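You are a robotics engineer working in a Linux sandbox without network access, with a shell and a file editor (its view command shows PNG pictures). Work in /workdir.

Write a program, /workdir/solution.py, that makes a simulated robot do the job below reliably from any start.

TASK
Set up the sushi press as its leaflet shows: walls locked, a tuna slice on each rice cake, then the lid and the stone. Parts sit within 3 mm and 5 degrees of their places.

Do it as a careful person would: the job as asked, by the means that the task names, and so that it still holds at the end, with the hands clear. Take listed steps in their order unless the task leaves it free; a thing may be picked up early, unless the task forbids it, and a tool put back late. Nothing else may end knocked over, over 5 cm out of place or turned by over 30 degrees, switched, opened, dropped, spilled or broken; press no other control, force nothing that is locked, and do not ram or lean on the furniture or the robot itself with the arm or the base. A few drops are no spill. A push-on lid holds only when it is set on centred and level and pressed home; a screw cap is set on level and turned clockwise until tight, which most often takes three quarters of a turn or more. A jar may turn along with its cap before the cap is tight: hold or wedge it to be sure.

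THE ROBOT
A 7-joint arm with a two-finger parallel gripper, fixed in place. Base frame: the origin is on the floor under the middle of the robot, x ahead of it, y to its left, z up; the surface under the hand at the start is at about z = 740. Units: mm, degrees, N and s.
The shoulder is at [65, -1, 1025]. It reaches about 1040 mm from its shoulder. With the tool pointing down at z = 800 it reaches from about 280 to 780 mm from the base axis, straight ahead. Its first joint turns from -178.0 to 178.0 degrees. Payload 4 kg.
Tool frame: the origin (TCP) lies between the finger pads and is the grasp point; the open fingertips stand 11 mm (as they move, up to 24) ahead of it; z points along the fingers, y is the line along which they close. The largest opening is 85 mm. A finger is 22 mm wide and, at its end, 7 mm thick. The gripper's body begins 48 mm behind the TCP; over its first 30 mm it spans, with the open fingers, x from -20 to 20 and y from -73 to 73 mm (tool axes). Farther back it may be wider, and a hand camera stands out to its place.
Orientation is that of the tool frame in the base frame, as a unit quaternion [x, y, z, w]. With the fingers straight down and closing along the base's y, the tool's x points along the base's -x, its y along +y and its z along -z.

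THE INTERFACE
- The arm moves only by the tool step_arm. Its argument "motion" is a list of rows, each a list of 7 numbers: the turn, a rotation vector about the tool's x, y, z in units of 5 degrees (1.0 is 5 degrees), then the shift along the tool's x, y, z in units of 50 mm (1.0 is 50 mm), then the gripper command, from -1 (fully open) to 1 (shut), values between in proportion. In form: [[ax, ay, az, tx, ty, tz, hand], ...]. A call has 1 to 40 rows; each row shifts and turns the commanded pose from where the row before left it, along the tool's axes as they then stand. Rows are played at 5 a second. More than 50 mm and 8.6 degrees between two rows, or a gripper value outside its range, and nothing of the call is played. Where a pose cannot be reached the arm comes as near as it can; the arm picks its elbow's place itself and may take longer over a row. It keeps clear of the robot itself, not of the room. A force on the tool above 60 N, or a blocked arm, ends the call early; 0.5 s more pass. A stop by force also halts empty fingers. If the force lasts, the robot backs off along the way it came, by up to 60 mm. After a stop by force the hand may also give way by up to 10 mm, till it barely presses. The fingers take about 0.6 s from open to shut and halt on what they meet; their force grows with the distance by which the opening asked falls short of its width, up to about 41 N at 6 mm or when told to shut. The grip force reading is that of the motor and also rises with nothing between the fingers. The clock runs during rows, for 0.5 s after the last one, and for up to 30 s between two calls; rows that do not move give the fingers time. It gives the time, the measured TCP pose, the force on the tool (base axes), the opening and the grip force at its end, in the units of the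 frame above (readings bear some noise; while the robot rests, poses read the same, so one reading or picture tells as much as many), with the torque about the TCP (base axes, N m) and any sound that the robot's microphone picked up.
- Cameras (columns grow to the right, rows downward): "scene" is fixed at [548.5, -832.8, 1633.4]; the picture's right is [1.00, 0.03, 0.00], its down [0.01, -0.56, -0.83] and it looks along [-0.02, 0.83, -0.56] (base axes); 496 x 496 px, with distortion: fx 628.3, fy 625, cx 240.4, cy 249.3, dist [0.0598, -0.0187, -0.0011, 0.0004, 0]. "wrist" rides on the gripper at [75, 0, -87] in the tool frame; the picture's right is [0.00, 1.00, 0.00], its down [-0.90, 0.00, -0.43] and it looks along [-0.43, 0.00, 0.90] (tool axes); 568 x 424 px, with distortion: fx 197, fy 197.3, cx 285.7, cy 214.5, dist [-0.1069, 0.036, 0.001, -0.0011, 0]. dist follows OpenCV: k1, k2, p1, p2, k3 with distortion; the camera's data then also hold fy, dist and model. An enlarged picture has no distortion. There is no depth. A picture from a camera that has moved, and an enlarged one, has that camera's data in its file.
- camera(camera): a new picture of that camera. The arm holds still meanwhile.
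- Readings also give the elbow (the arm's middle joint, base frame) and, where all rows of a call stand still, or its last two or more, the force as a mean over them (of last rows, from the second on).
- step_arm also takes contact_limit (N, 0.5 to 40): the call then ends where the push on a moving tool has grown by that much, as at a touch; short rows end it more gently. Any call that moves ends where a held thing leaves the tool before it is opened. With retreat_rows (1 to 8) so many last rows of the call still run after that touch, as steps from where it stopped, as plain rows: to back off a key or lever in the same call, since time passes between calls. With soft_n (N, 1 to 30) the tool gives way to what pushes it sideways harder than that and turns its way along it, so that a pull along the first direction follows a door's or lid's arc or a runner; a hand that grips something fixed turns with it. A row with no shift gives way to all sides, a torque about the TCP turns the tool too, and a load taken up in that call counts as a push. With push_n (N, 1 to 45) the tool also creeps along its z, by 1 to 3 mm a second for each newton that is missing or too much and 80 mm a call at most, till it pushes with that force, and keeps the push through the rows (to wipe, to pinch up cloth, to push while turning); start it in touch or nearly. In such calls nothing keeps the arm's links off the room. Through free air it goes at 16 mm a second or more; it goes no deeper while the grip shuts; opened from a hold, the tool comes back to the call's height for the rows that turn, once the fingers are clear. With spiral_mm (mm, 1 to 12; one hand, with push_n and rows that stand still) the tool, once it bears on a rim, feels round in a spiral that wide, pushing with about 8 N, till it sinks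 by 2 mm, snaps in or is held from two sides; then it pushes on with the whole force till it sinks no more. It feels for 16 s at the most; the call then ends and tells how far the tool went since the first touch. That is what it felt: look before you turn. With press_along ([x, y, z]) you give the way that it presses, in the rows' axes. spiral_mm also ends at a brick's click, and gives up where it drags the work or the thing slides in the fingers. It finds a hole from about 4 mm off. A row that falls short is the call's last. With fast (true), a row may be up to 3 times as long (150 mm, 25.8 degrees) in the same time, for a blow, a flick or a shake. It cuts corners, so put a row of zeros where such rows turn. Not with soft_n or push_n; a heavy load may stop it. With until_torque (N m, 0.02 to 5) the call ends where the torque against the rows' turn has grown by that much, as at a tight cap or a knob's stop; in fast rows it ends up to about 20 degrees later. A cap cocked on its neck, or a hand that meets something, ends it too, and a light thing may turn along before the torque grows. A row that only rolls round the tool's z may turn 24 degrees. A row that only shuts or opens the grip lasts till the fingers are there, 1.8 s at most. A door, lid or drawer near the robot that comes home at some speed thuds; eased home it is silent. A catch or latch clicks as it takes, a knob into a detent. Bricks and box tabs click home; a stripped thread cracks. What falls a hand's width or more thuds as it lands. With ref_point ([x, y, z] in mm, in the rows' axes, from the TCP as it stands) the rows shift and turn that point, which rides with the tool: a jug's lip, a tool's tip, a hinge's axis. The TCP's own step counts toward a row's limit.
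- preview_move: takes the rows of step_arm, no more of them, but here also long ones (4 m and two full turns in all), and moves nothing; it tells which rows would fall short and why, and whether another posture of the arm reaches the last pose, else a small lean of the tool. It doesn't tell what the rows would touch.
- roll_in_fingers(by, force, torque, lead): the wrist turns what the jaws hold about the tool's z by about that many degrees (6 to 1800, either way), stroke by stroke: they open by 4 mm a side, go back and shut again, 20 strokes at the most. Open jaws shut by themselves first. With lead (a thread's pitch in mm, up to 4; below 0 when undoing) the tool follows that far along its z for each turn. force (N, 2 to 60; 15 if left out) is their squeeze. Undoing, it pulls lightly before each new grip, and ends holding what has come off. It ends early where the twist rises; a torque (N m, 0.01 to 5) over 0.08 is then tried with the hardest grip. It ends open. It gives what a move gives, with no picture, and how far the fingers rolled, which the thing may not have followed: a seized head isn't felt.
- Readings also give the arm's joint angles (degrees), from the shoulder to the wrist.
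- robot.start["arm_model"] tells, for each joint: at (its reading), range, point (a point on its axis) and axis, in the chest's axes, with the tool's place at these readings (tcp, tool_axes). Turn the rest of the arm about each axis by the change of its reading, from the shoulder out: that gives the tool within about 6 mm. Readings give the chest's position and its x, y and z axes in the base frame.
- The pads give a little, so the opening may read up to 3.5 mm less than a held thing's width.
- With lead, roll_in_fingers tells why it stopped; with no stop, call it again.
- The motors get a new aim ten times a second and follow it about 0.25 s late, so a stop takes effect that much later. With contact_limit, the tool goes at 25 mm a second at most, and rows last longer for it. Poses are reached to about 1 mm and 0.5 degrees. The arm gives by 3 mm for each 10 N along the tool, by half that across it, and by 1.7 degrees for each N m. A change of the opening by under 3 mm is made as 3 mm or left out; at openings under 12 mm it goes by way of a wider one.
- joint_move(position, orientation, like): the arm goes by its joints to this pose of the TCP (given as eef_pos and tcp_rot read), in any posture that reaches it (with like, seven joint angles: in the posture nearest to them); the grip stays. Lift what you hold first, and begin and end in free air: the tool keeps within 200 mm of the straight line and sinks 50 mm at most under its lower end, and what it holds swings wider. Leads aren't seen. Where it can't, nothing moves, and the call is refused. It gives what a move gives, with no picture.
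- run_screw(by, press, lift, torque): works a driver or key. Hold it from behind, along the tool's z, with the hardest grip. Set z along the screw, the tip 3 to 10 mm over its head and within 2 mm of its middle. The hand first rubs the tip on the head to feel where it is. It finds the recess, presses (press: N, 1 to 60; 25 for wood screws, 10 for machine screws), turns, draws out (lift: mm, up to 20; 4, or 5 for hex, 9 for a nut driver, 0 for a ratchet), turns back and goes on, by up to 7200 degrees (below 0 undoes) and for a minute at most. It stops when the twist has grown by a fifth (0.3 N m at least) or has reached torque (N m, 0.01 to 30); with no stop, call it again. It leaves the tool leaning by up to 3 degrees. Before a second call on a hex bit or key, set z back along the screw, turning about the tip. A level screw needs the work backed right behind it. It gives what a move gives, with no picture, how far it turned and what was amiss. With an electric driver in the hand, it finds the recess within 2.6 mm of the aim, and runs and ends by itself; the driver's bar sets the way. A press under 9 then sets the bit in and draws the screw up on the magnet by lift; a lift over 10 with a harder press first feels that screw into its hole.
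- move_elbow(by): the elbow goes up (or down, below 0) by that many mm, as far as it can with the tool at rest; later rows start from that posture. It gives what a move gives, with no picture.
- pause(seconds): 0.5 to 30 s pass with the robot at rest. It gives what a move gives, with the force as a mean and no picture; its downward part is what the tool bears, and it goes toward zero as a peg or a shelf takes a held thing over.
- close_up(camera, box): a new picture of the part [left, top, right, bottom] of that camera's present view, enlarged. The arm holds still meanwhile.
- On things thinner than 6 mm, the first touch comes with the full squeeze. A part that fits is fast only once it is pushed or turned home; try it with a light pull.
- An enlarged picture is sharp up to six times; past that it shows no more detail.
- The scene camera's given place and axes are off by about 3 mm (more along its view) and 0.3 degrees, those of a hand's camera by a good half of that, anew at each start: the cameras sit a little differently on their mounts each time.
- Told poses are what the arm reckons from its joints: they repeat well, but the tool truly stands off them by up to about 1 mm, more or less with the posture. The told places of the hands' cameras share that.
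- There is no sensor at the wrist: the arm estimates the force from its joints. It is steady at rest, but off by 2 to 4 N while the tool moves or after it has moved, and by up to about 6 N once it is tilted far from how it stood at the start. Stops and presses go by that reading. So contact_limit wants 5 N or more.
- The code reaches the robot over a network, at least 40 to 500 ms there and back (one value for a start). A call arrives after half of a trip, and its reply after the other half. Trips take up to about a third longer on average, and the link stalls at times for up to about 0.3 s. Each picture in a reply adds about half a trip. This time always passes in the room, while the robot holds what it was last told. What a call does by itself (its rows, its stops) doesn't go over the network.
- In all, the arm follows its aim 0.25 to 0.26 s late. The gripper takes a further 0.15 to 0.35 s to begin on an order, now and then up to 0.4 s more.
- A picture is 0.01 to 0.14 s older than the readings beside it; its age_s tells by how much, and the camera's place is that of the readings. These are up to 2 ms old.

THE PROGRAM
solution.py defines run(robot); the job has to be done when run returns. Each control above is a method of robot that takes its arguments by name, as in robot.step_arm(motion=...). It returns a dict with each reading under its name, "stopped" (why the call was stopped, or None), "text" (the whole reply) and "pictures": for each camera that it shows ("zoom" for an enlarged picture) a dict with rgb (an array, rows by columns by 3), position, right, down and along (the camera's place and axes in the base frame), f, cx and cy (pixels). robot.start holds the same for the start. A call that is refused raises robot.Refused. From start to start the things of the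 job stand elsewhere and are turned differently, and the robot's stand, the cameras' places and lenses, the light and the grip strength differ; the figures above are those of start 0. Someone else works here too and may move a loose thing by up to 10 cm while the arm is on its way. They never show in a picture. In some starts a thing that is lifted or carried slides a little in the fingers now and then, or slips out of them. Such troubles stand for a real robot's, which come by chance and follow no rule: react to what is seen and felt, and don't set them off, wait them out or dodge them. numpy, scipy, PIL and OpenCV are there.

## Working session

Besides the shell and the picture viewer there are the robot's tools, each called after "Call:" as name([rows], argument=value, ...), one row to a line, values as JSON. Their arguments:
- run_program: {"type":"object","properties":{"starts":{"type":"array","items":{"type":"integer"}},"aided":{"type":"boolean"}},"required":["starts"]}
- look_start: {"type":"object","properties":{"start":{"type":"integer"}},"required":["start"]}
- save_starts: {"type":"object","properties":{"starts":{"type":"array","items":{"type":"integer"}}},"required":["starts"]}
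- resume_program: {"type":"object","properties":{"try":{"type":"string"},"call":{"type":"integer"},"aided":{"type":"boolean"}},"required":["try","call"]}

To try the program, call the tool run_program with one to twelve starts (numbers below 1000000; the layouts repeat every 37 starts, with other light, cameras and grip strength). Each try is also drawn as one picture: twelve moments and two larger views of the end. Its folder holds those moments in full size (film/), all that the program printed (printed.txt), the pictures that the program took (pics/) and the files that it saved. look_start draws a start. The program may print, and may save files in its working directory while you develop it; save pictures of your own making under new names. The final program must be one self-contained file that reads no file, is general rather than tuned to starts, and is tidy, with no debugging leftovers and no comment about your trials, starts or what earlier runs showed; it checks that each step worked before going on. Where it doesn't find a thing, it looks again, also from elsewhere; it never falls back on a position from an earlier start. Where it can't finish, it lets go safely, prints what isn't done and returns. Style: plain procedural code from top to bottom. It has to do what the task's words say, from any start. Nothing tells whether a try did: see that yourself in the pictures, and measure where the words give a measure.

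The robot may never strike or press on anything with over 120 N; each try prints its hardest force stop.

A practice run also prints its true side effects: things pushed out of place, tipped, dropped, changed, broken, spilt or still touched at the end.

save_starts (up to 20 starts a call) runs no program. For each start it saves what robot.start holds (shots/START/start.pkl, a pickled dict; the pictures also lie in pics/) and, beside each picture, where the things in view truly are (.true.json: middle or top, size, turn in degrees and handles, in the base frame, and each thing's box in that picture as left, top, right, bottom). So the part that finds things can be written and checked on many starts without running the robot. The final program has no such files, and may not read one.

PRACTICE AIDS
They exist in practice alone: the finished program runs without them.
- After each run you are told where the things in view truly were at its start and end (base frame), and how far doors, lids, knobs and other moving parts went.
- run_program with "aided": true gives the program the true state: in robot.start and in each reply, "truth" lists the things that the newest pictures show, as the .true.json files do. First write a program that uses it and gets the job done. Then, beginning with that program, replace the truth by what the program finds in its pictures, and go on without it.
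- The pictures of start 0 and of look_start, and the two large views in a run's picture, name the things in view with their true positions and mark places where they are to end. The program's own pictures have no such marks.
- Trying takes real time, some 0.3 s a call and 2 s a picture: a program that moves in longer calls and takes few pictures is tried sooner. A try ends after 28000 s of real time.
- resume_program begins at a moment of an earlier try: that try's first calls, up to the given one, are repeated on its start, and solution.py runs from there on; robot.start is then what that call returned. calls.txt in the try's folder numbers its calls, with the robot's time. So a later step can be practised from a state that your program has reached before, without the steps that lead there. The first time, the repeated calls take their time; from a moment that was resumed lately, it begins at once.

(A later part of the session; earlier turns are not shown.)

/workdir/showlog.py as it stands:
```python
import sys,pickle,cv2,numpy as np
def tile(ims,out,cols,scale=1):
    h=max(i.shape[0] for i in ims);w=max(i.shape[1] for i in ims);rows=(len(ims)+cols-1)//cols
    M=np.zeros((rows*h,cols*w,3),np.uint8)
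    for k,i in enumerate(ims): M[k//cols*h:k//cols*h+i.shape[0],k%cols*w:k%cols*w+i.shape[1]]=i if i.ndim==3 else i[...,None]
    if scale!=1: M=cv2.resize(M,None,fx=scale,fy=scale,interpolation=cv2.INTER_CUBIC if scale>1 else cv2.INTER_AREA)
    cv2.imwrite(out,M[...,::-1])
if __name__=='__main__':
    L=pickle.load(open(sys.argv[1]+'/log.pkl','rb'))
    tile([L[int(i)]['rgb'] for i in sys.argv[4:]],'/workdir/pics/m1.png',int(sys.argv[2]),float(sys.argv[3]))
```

View /workdir/pics/m1.png

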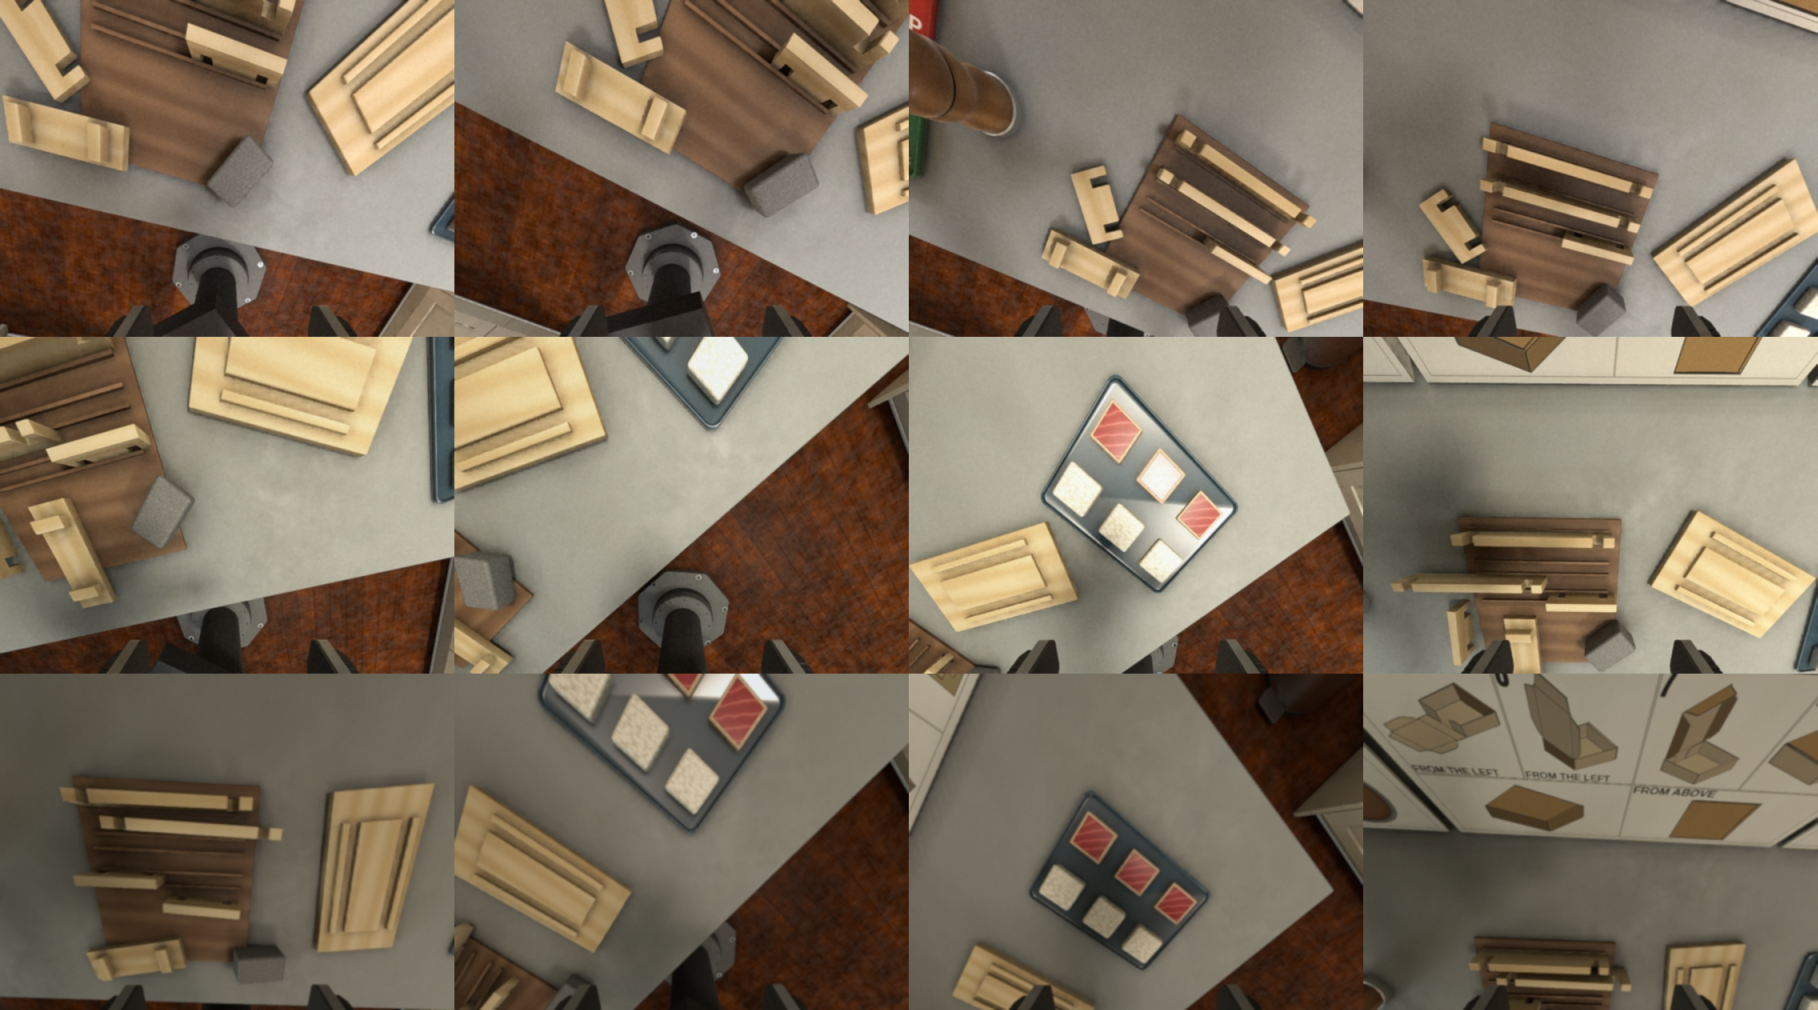

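```bash
cd /workdir && cat build.sh && for f in src/*.py; do echo "#### $f"; cat $f; done
```

```text
#!/bin/bash
cd /workdir; cat src/[a-z]_*.py > core.py
#### src/a_head.py
"""Sets up the sushi press: long walls, short walls, rice, tuna, lid, stone.

The parts are found and measured by fitting their shapes to pictures of the hand's camera.
A pose is a 4 x 4 matrix in the base frame; lengths are in mm and angles in degrees.
"""
import itertools

import cv2
import numpy as np
from scipy.spatial.transform import Rotation

TABLE = 740.0
EX, EY, EZ = np.eye(3)


# ---------------------------------------------------------------- poses

def turn(axis, angle):
    """Rotation matrix of a turn about a unit axis."""
    return Rotation.from_rotvec(np.radians(angle) * np.asarray(axis, float)).as_matrix()


def pose(place=(0, 0, 0), axes=np.eye(3)):
    matrix = np.eye(4)
    matrix[:3, :3], matrix[:3, 3] = axes, place
    return matrix


def inverse(matrix):
    return pose(-matrix[:3, :3].T @ matrix[:3, 3], matrix[:3, :3].T)


def apply(matrix, points):
    return np.asarray(points, float) @ matrix[:3, :3].T + matrix[:3, 3]


def shifted(matrix, by):
    return pose(matrix[:3, 3] + by, matrix[:3, :3])


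def unit(vectors):
    return vectors / (np.linalg.norm(vectors, axis=-1, keepdims=True) + 1e-12)


def turn_between(start, end):
    """Rotation vector, in base axes, that takes one pose's axes to the other's."""
    return np.degrees(Rotation.from_matrix(end[:3, :3] @ start[:3, :3].T).as_rotvec())


def nudged(matrix, change):
    """The pose turned about its own origin by change[:3] and shifted by change[3:]."""
    spin = Rotation.from_rotvec(np.radians(change[:3])).as_matrix()
    return pose(matrix[:3, 3] + change[3:], spin @ matrix[:3, :3])


def heading(vector):
    return np.degrees(np.arctan2(vector[1], vector[0]))


def wrapped(angle):
    return (angle + 180) % 360 - 180

#### src/b_shapes.py

# ---------------------------------------------------------------- shapes

def mirrored(x, y, z):
    """A box, given by its three spans, together with its mirror images in x and y."""
    spans = {(tuple(sorted(sx * v for v in x)), tuple(sorted(sy * v for v in y)), z)
             for sx in (1, -1) for sy in (1, -1)}
    return [np.array(span, float).T for span in sorted(spans)]


def within(boxes, points, margin=0.0):
    """Which points lie in one of the boxes, each given by its low and high corner."""
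    points = points[..., None, :]
    return ((points > boxes[:, 0] - margin) & (points < boxes[:, 1] + margin)).all(-1).any(-1)


def spread(low, high, step, inset):
    count = max(1, int(round((high - low - 2 * inset) / step)))
    return low + inset + (np.arange(count) + 0.5) * (high - low - 2 * inset) / count


def shape(boxes, radius, colour):
    """A solid made of boxes, with points along its outer edges and on its faces."""
    boxes = np.array(boxes)
    edges, faces = [], []
    for box, k in itertools.product(boxes, range(3)):
        i, j = (k + 1) % 3, (k + 2) % 3
        ek, ei, ej = np.eye(3)[[k, i, j]]
        for si, sj, t in itertools.product((0, 1), (0, 1), spread(*box[:, k], 4, radius)):
            point = ek * t + ei * box[si, i] + ej * box[sj, j]
            a, b = ei * (2 * si - 1), ej * (2 * sj - 1)
            if not within(boxes, point + 0.3 * np.array([a + b, a - b, b - a])).any():
                edges.append((point, ek, a, b))
        for side, u, v in itertools.product((0, 1), spread(*box[:, i], 8, 1),
                                            spread(*box[:, j], 8, 1)):
            point, normal = ek * box[side, k] + ei * u + ej * v, ek * (2 * side - 1)
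            if not within(boxes, point + 0.3 * normal):
                faces.append((point, normal))
    return {"boxes": boxes, "half": boxes[:, 1].max(0), "radius": radius, "colour": colour,
            "edges": np.array(edges), "faces": np.array(faces)}


SHAPES = {
    "base": shape(mirrored((-110, 110), (-60, 60), (-12, 4))
                  + mirrored((-74.4, 74.4), (-25.4, 25.4), (4, 12))
                  + mirrored((-74.4, 74.4), (38.6, 47.4), (4, 12)), 1.0, "wood"),
    "long wall": shape(mirrored((-102, 102), (-6, 6), (-24, 0))
                       + mirrored((-74.4, 74.4), (-6, 6), (0, 24))
                       + mirrored((87.6, 102), (-6, 6), (0, 24)), 0.6, "wood"),
    "short wall": shape(mirrored((-50, 50), (-6, 6), (0, 24))
                        + mirrored((-25.4, 25.4), (-6, 6), (-24, 0))
                        + mirrored((38.6, 50), (-6, 6), (-24, 0)), 0.6, "wood"),
    "lid": shape(mirrored((-74, 74), (-25, 25), (-17, -1))
                 + mirrored((40, 56), (-20, 20), (-1, 17)), 1.0, "wood"),
    "stone": shape(mirrored((-37, 37), (-23, 23), (-22.5, 22.5)), 4.0, "grey"),
    "rice cake": shape(mirrored((-23.5, 23.5), (-23.5, 23.5), (-10, 10)), 3.0, "rice"),
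    "tuna slice": shape(mirrored((-23, 23), (-23, 23), (-5.5, 5.5)), 2.0, "tuna"),
}


def fingertip(width):
    """How far the fingertips stand ahead of the TCP at this opening."""
    return np.sqrt(57.5 ** 2 - (width / 2 - 5.7) ** 2) - 33.0


def hand_boxes(width):
    """The fingers, their links and the gripper's body, in the tool frame."""
    tip, gap = fingertip(width), width / 2
    return np.array(mirrored((-11, 11), (gap, gap + 8), (tip - 7, tip))
                    + mirrored((-11, 11), (gap, gap + 14), (tip - 37, tip - 7))
                    + mirrored((-19.5, 19.5), (gap - 1, gap + 31), (tip - 52, tip - 37))
                    + mirrored((-20, 20), (min(gap, 8), max(gap + 31, 66)), (-80, tip - 52))
                    + mirrored((-20, 20), (-38, 38), (-80, -64))
                    + mirrored((-38, 38), (-45, 45), (-150, -80)))

#### src/c_fit.py

# ---------------------------------------------------------------- fitting shapes to pictures

MOUNT = np.zeros(6)  # how the hand's camera sits off its told place, in its own axes


def make_view(picture, tool=None, width=None):
    """A picture without distortion, with its camera's data and the hand's state."""
    rgb, f, cx, cy = picture["rgb"], picture["f"], picture["cx"], picture["cy"]
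    if "dist" in picture:
        lens = np.array([[f, 0, cx], [0, picture["fy"], cy], [0, 0, 1]])
        plain = np.array([[f, 0, cx], [0, f, cy], [0, 0, 1]])
        rgb = cv2.undistort(rgb, lens, np.array(picture["dist"], float), None, plain)
    axes = Rotation.from_matrix(np.array([picture[k] for k in ("right", "down", "along")]).T)
    return {"rgb": cv2.GaussianBlur(rgb.astype(np.float32), (0, 0), 0.8), "f": f,
            "centre": np.array([cx, cy]), "told": pose(picture["position"], axes.as_matrix()),
            "tool": tool, "width": width}


def camera_of(view):
    return view["told"] if view["tool"] is None else view["told"] @ nudged(np.eye(4), MOUNT)


def project(view, points):
    """Pixels of points, and the points in the camera's frame."""
    local = apply(inverse(camera_of(view)), points)
    return view["centre"] + view["f"] * local[..., :2] / np.maximum(local[..., 2:], 1), local


def in_picture(view, pixels, border=2):
    size = np.array(view["rgb"].shape[1::-1])
    return ((pixels > border) & (pixels < size - 1 - border)).all(-1)


def sample(image, pixels):
    """Values of an image at a two-dimensional array of pixels."""
    return cv2.remap(image, pixels.astype(np.float32), None, cv2.INTER_LINEAR,
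                     borderMode=cv2.BORDER_REPLICATE)


def shaded(boxes, place, eye, points, margin=0.0):
    """Which points are hidden from the eye by a solid that stands at this place."""
    back = inverse(place)
    eye = apply(back, eye)
    rays = (apply(back, points) - eye)[:, None, :] + 1e-9
    low, high = (boxes[:, 0] - margin - eye) / rays, (boxes[:, 1] + margin - eye) / rays
    enter, leave = np.minimum(low, high).max(-1), np.maximum(low, high).min(-1)
    return ((enter < leave) & (enter < 1) & (leave > 0)).any(-1)


def in_sight(view, part, others, points):
    """Which points on a part show in the picture."""
    eye = camera_of(view)[:3, 3]
    seen = in_picture(view, project(view, points)[0], 4)
    seen &= ~shaded(SHAPES[part["kind"]]["boxes"], part["pose"], eye, points)
    for other in others:
        if other is not part and seen.any():
            seen[seen] = ~shaded(SHAPES[other["kind"]]["boxes"], other["pose"], eye, points[seen])
    if view["tool"] is not None:
        seen &= ~shaded(hand_boxes(view["width"]), view["tool"], eye, points, 0.5)
    return seen


def edges_in(view, part, others):
    """The part's edge points in sight, their directions, and how much each is worth."""
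    model, place = SHAPES[part["kind"]], part["pose"]
    points = apply(place, model["edges"][:, 0])
    along, a, b = (model["edges"][:, k] @ place[:3, :3].T for k in (1, 2, 3))
    to_eye = unit(camera_of(view)[:3, 3] - points)
    facing = np.sort([(to_eye * a).sum(1), (to_eye * b).sum(1)], axis=0)
    outline = facing[0] < 0.0
    weight = np.where(outline, np.where(facing[1] > 0.1, 1.0, 0.3), 0.3 * (facing[0] > 0.1))
    seen = (facing[1] > 0) & (weight > 0) & in_sight(view, part, others, points + 0.4 * (a + b))
    outward = unit(np.cross(along, to_eye))
    outward *= np.sign((outward * (a + b)).sum(1, keepdims=True))
    outward[~outline] = unit(a + b)[~outline]
    points = points + model["radius"] * (outward - a - b)
    return points[seen], along[seen], weight[seen], np.nonzero(seen)[0]


def match_edges(view, points, along, reach):
    """Looks across each edge for the best step in the picture, up to reach (mm) away.

    Gives the distance to it, its strength, and the direction in which the edge point has to
    go to close that distance, all at the point's depth.
    """
    pixels, local = project(view, points)
    tangent = unit(project(view, points + 0.1 * along)[0] - pixels)
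    normal = tangent[:, ::-1] * [1, -1]
    scale = local[:, 2] / view["f"]
    count = int(np.clip(reach / np.median(scale), 2.5, 40) * 2)
    steps = np.arange(-count - 2, count + 3) / 2
    line = pixels[:, None] + steps[None, :, None] * normal[:, None]
    profile = sum(sample(view["rgb"], line + k * tangent[:, None]) for k in (-1.5, 0, 1.5)) / 3
    slope = profile[:, 2:] - profile[:, :-2]
    bright = slope.mean(-1)
    strength = np.sqrt(bright ** 2 + 3 * ((slope - bright[..., None]) ** 2).sum(-1))
    strength /= profile.mean((1, 2))[:, None] + 20
    before, here, after = strength[:, :-2], strength[:, 1:-1], strength[:, 2:]
    worth = here * (here >= before) * (here >= after) * np.exp(-(2.4 * steps[2:-2] / count) ** 2)
    best = (np.arange(len(points)), worth.argmax(1))
    bend = np.minimum(before[best] - 2 * here[best] + after[best], -1e-9)
    found = steps[2:-2][best[1]] + np.clip((before[best] - after[best]) / bend / 4, -0.25, 0.25)
    pull = np.c_[normal, -(normal * local[:, :2]).sum(1) / local[:, 2]]
    return found * scale, here[best] * (worth[best] > 0), pull, local


def fit(part, views, others=(), reaches=(6, 4, 2.5, 1.5, 1.2), stiff=None, calibrate=False):
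    """Moves a part's pose, and on request the camera's mount, onto the edges in the views.

    stiff tells how far the pose may be off its present one, as spreads of the three turns
    and three shifts in the part's own axes.
    """
    first = part["pose"]
    prior = np.kron(np.eye(2), first[:3, :3].T) / np.array(stiff or [15] * 3 + [15] * 3)[:, None]
    mount_prior = np.diag(1 / np.array([0.2] * 3 + [2.0] * 3)) * (1 if calibrate else 1e4)
    mount_goal = np.zeros(6) if calibrate else MOUNT.copy()
    for reach in reaches:
        rows, gaps, weights = [], [], []
        for view in views:
            points, along, weight, _ = edges_in(view, part, others)
            if len(points) < 4:
                continue
            gap, strength, pull, local = match_edges(view, points, along, reach)
            way = pull @ camera_of(view)[:3, :3].T
            lever = np.radians(np.cross(points - part["pose"][:3, 3], way))
            rows.append(np.c_[lever, way, -np.radians(np.cross(local, pull)), -pull])
            gaps.append(gap)
            weights.append(np.clip(strength / 0.06, 0, 1) ** 2 * weight)
        if not rows:
            return
        rows, gaps, weights = np.vstack(rows), np.concatenate(gaps), np.concatenate(weights)
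        held = np.block([[prior, np.zeros((6, 6))], [np.zeros((6, 6)), mount_prior]])
        home = np.r_[turn_between(part["pose"], first), first[:3, 3] - part["pose"][:3, 3],
                     mount_goal - MOUNT]
        change = np.zeros(12)
        for spread_mm in reach * np.array([0.8, 0.5, 0.35, 0.35]):
            trust = weights / (1 + ((gaps - rows @ change) / spread_mm) ** 2) ** 2 / spread_mm
            change = np.linalg.solve((rows.T * trust) @ rows + held.T @ held,
                                     (rows.T * trust) @ gaps + held.T @ held @ home)
        part["pose"] = nudged(part["pose"], change[:6])
        MOUNT[:] += change[6:] * calibrate

#### src/e_arm.py

# ---------------------------------------------------------------- the arm

SHOULDER = np.array([60.0, 0.0, 1025.0])
UPPER_ARM, FOREARM, HAND = 420.8, 314.4, 309.5
STRETCH = 729.0  # the farthest that the wrist is asked to go from the shoulder
DOWN = np.diag([1.0, -1.0, -1.0])  # fingers down, the camera on the far side
EYE = np.array([75.0, 0.0, -87.0])  # the hand's camera, in the tool frame
ARM = {}  # the robot, its last readings and the opening asked of it


class Setback(Exception):
    """A step went wrong in a way that calls for a new look and another try."""


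def tool_pose():
    readings = ARM["readings"]
    return pose(readings["eef_pos"], Rotation.from_quat(readings["tcp_rot"]).as_matrix())


def wrist_of(tool):
    return tool[:3, 3] - HAND * tool[:3, 2] - SHOULDER


def reachable(tool):
    """Whether the arm takes this pose, elbow up, with some room left in every joint."""
    wrist = wrist_of(tool)
    span = np.linalg.norm(wrist)
    if not 270 < span <= STRETCH + 0.5 or np.hypot(*wrist[:2]) < 190:
        return False
    dip = np.arccos((FOREARM ** 2 + span ** 2 - UPPER_ARM ** 2) / (2 * FOREARM * span))
    pitch = np.degrees(np.arccos(wrist[2] / span) + dip)
    hand = (turn(EZ, heading(wrist)) @ turn(EY, pitch)).T @ tool[:3, :3] @ turn(EZ, 180)
    bend = np.degrees(np.arccos(np.clip(hand[2, 2], -1, 1)))
    roll = heading([hand[0, 0] + hand[1, 1], hand[1, 0] - hand[0, 1]])
    swivel = heading(hand[:, 2])
    if abs(swivel) > 110:
        swivel = wrapped(swivel + 180)
    return bend < 110 and abs(wrapped(roll - swivel)) < 160


def leaned(tool):
    """The pose, leaned outward about its TCP as far as the arm's length asks for."""
    side = turn(EZ, heading(tool[:3, 3] - SHOULDER)) @ EY
    for _ in range(240):
        if np.linalg.norm(wrist_of(tool)) <= STRETCH:
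            break
        tool = nudged(tool, np.r_[-0.25 * side, 0, 0, 0])
    return tool


def to_polar(tool):
    """Bearing, range and height of a pose, its lean (two angles) and its twist."""
    offset = tool[:3, 3] - SHOULDER
    axes = turn(EZ, -heading(offset)) @ tool[:3, :3]
    lean = unit(np.cross(-EZ, axes[:, 2])) * np.arccos(np.clip(-axes[2, 2], -1, 1))
    twist = heading(Rotation.from_rotvec(-lean).apply(axes[:, 0]))
    return np.r_[heading(offset), np.hypot(*offset[:2]), tool[2, 3], np.degrees(lean[:2]), twist]


def from_polar(polar):
    bearing = turn(EZ, polar[0])
    lean = Rotation.from_rotvec(np.radians([polar[3], polar[4], 0])).as_matrix()
    return pose(bearing @ [polar[1], 0, polar[2]] + SHOULDER * [1, 1, 0],
                bearing @ lean @ turn(EZ, polar[5]) @ DOWN)


def row_count(start, end, step):
    return int(max(1, np.ceil(np.linalg.norm(end[:3, 3] - start[:3, 3]) / step),
                   np.ceil(np.linalg.norm(turn_between(start, end)) / 5)))


def straight(start, end, step):
    count = row_count(start, end, step)
    change = np.r_[turn_between(start, end), end[:3, 3] - start[:3, 3]]
    return [nudged(start, change * (k + 1) / count) for k in range(count)]


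def arc(start, end, step):
    """Poses that sweep round the robot and never wind the wrist through its stop."""
    a, b = to_polar(start), to_polar(end)
    knots = [from_polar(a + (b - a) * t) for t in np.linspace(0, 1, 9)]
    length = sum(row_count(p, q, step / 4) for p, q in zip(knots, knots[1:])) / 4
    angle = sum(np.linalg.norm(turn_between(p, q)) for p, q in zip(knots, knots[1:]))
    count = int(np.ceil(1.3 * max(np.linalg.norm(end[:3, 3] - start[:3, 3]) / step, angle / 6,
                                  length - 2, 0.5)))
    times = np.arange(1, count + 1) / count
    return [from_polar(a + (b - a) * t) for t in times - np.sin(2 * np.pi * times) / 22]


def play(path, **options):
    """Sends the tool along these poses. Gives why it was stopped, or None."""
    rows, last = [], tool_pose()
    for goal in path:
        for here in straight(last, goal, 48) if row_count(last, goal, 48) > 2 or np.linalg.norm(
                turn_between(last, goal)) > 8.4 or np.linalg.norm(
                goal[:3, 3] - last[:3, 3]) > 49 else [goal]:
            step = inverse(last) @ here
            rows.append(np.r_[turn_between(np.eye(4), step) / 5, step[:3, 3] / 50,
                              1 - ARM["opening"] / 42.5].tolist())
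            last = here
    for first in range(0, len(rows), 40):
        ARM["readings"] = ARM["robot"].step_arm(motion=rows[first:first + 40], **options)
        if ARM["readings"]["stopped"]:
            return ARM["readings"]["stopped"]
    return None


def follow(path):
    """Moves through free air."""
    stopped = play([leaned(goal) for goal in path])
    if stopped:
        raise Setback(stopped)


def settle(goal, within_mm=0.35):
    """Works off what is left between the tool and its goal."""
    for _ in range(4):
        here = tool_pose()
        if (np.linalg.norm(here[:3, 3] - goal[:3, 3]) < within_mm
                and np.linalg.norm(turn_between(here, leaned(goal))) < 0.7 * within_mm):
            return
        follow(straight(here, goal, 15))


def travel(goal, height, step=40):
    """Goes up to this height at least, across, and down to the goal."""
    here = tool_pose()
    top = shifted(here, EZ * max(0, height - here[2, 3]))
    over = shifted(goal, EZ * max(0, height - goal[2, 3]))
    path = straight(here, top, 0.7 * step) if top[2, 3] > here[2, 3] + 1 else []
    path += arc(top, over, step)
    path += straight(over, goal, 0.7 * step) if over[2, 3] > goal[2, 3] + 1 else []
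    follow(path)


def set_opening(width):
    """Drives the fingers to an opening. Gives the opening and the grip force that result."""
    ARM["opening"] = float(np.clip(width, 0, 85))
    ARM["readings"] = ARM["robot"].step_arm(motion=[[0] * 6 + [1 - ARM["opening"] / 42.5]])
    return ARM["readings"]["gripper_width"], ARM["readings"]["finger_force"]


def raise_elbow():
    if abs(ARM["readings"]["joint angles"][2]) > 25:
        ARM["readings"] = ARM["robot"].move_elbow(by=200)


def snap(box):
    """An enlarged picture of this part of the hand camera's view."""
    picture = ARM["robot"].close_up(camera="wrist", box=[int(v) for v in box])["pictures"]["zoom"]
    return make_view(picture, tool_pose(), ARM["readings"]["gripper_width"])
```

```bash
cd /workdir && cat tools.py && cat solution.py && cat mont.py && cat tab.py && ls runs shots | head -100
```

```text
import pickle,json,sys,os,numpy as np,cv2
sys.path.insert(0,'/workdir')
import core as C
from core import *
from showlog import tile
np.set_printoptions(suppress=True,precision=2,linewidth=200)
KIND={'press base':'base','long press wall':'long wall','short press wall':'short wall','press lid':'lid','press stone':'stone','rice cake':'rice cake','tuna slice':'tuna slice'}
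def truth(s):
    T={}
    for c in ('scene','wrist'):
        for t in json.load(open(f'/workdir/shots/{s%37}/pics/000_{c}.true.json'))['things']:
            if t['name'] in KIND: T[(t['name'],tuple(t['centre']))]=t
    return [dict(kind=KIND[t['name']],pose=pose(t['centre'],turn(EZ,t['yaw'])),tilt=t['tilt']) for t in T.values()]
def oldview(P): return make_view(P,pose(*P['tool']) if P['cam']=='wrist' else None,P['width'])
def draw(view,parts,up=1):
    im=np.clip(view['rgb'],0,255).astype(np.uint8)
    im=cv2.resize(im,None,fx=up,fy=up,interpolation=cv2.INTER_CUBIC)
    for p in parts:
        pts,al,ol=edges_in(view,p,parts)[:3]
        for (u,v),o in zip((project(view,pts)[0]+.5)*up-.5,ol):
            cv2.circle(im,(int(u*16),int(v*16)),14,(0,255,0) if o>.5 else (255,0,255),-1,cv2.LINE_AA,4)
    return im
def desc(T):
    R=T[:3,:3];return '%s yaw %.2f tilt %.2f'%(T[:3,3],heading(R[:,0]),np.degrees(np.arccos(np.clip(R[2,2],-1,1))))
def edge_report(part,views,others,reach=2.5):
    E=SHAPES[part['kind']]['edges'];G={}
    for v in views:
        pts,al,ol,idx=edges_in(v,part,others)
        if len(pts)<4: continue
        gap,st,pull,loc=match_edges(v,pts,al,reach)
        way=pull@camera_of(v)[:3,:3].T@part['pose'][:3,:3]
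        for i,g,s,w,o in zip(idx,gap,st,way,ol):
            p,d,a,b=E[i];k=int(np.argmax(d))
            key=('xyz'[k],)+tuple(float(abs(p[j]) if j<2 else p[j]) for j in range(3) if j!=k)
            ax=[j for j in range(3) if j!=k]
            if s>0.03: G.setdefault(key,[]).append([w[j]*(np.sign(p[j]) if j<2 else 1) for j in ax]+[g,o>.5])
    for k,v in sorted(G.items()):
        v=np.array(v);out=''
        for nm,m in (('outl',v[:,3]>0),('crease',v[:,3]==0)):
            if m.sum()<8: continue
            A=v[m,:2];b=v[m,2];x=np.zeros(2)
            for it in range(10):
                w=1/(1+((b-A@x)/(0.4 if it>3 else 1))**2)**2;x=np.linalg.solve((A.T*w)@A+np.eye(2)*.5,(A.T*w)@b)
            out+=' %s n=%d -> %s sd %.2f'%(nm,m.sum(),x+k[1:],np.median(abs(b-A@x)))
        if out: print('  ',k,out)
def loadviews(path): return [make_view(*x) for x in pickle.load(open(path,'rb'))]
import sys,pickle; sys.path.insert(0,'/workdir')
from core import *
import core
def run(robot):
    ARM.update(robot=robot,readings=robot.start,opening=85)
    log=[];mv=core.make_view
    core.make_view=lambda p,t=None,w=None:(log.append((p,t,w)),mv(p,t,w))[1]
    core.make_view(robot.start['pictures']['scene']);core.make_view(robot.start['pictures']['wrist'],tool_pose(),85)
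    b=[t for t in robot.start['truth'] if t['name']=='press base'][0]
    c=to_polar(pose(b['centre']))
    offs=[-370,-220,-75,75,220,370]
    if to_polar(tool_pose())[0]>c[0]: offs=offs[::-1]
    for r,o in ((400,offs),(610,offs[::-1])):
        for a in o:
            travel(from_polar([c[0]+np.degrees(a/max(c[1],500)),r,1000,0,0,0]),1000,45)
            snap([106,0,462,266])
    pickle.dump(log,open('views.pkl','wb'))
import sys,cv2,numpy as np
def mont(files,out,cols=4,scale=1.0):
    ims=[cv2.imread(f) for f in files]
    h=max(i.shape[0] for i in ims);w=max(i.shape[1] for i in ims)
    rows=(len(ims)+cols-1)//cols
    M=np.zeros((rows*h,cols*w,3),np.uint8)
    for k,i in enumerate(ims):
        M[k//cols*h:k//cols*h+i.shape[0],k%cols*w:k%cols*w+i.shape[1]]=i
    if scale!=1: M=cv2.resize(M,None,fx=scale,fy=scale,interpolation=cv2.INTER_CUBIC if scale>1 else cv2.INTER_AREA)
    cv2.imwrite(out,M)
if __name__=='__main__':
    mont(sys.argv[4:],sys.argv[1],int(sys.argv[2]),float(sys.argv[3]))
import json,pickle,sys
for s in range(37):
    d=pickle.load(open(f'shots/{s}/start.pkl','rb'))
    T={}
    for c in ('scene','wrist'):
        for t in json.load(open(f'shots/{s}/pics/000_{c}.true.json'))['things']:
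            T[(t['name'],tuple(t['centre']))]=t
    print('==',s,d['eef_pos'],d['tcp_rot'],'cam',d['pictures']['scene']['position'],d['pictures']['scene']['f'],'wf',d['pictures']['wrist']['f'])
    out=[]
    for k,t in sorted(T.items()):
        if 'press' in t['name'] or 'drain' in t['name']:
            out.append('%s %s y%d t%d z%s'%(t['name'].replace('press ','').replace(' wall','').replace('draining ',''),[int(x) for x in t['centre']],t['yaw'],t['tilt'],int(t['foot_top_z'][0])))
    print('   ',' | '.join(out))
runs:
003_start0
004_start0
005_start0
006_start7
007_start1
008_start0
008_start11
008_start19
008_start2
008_start22
008_start23
008_start3
008_start31
008_start34
008_start7
008_start8
008_start9

shots:
0
1
10
11
12
13
14
15
16
17
18
19
2
20
21
22
23
24
25
26
27
28
29
3
30
31
32
33
34
35
36
4
5
6
7
8
9
```

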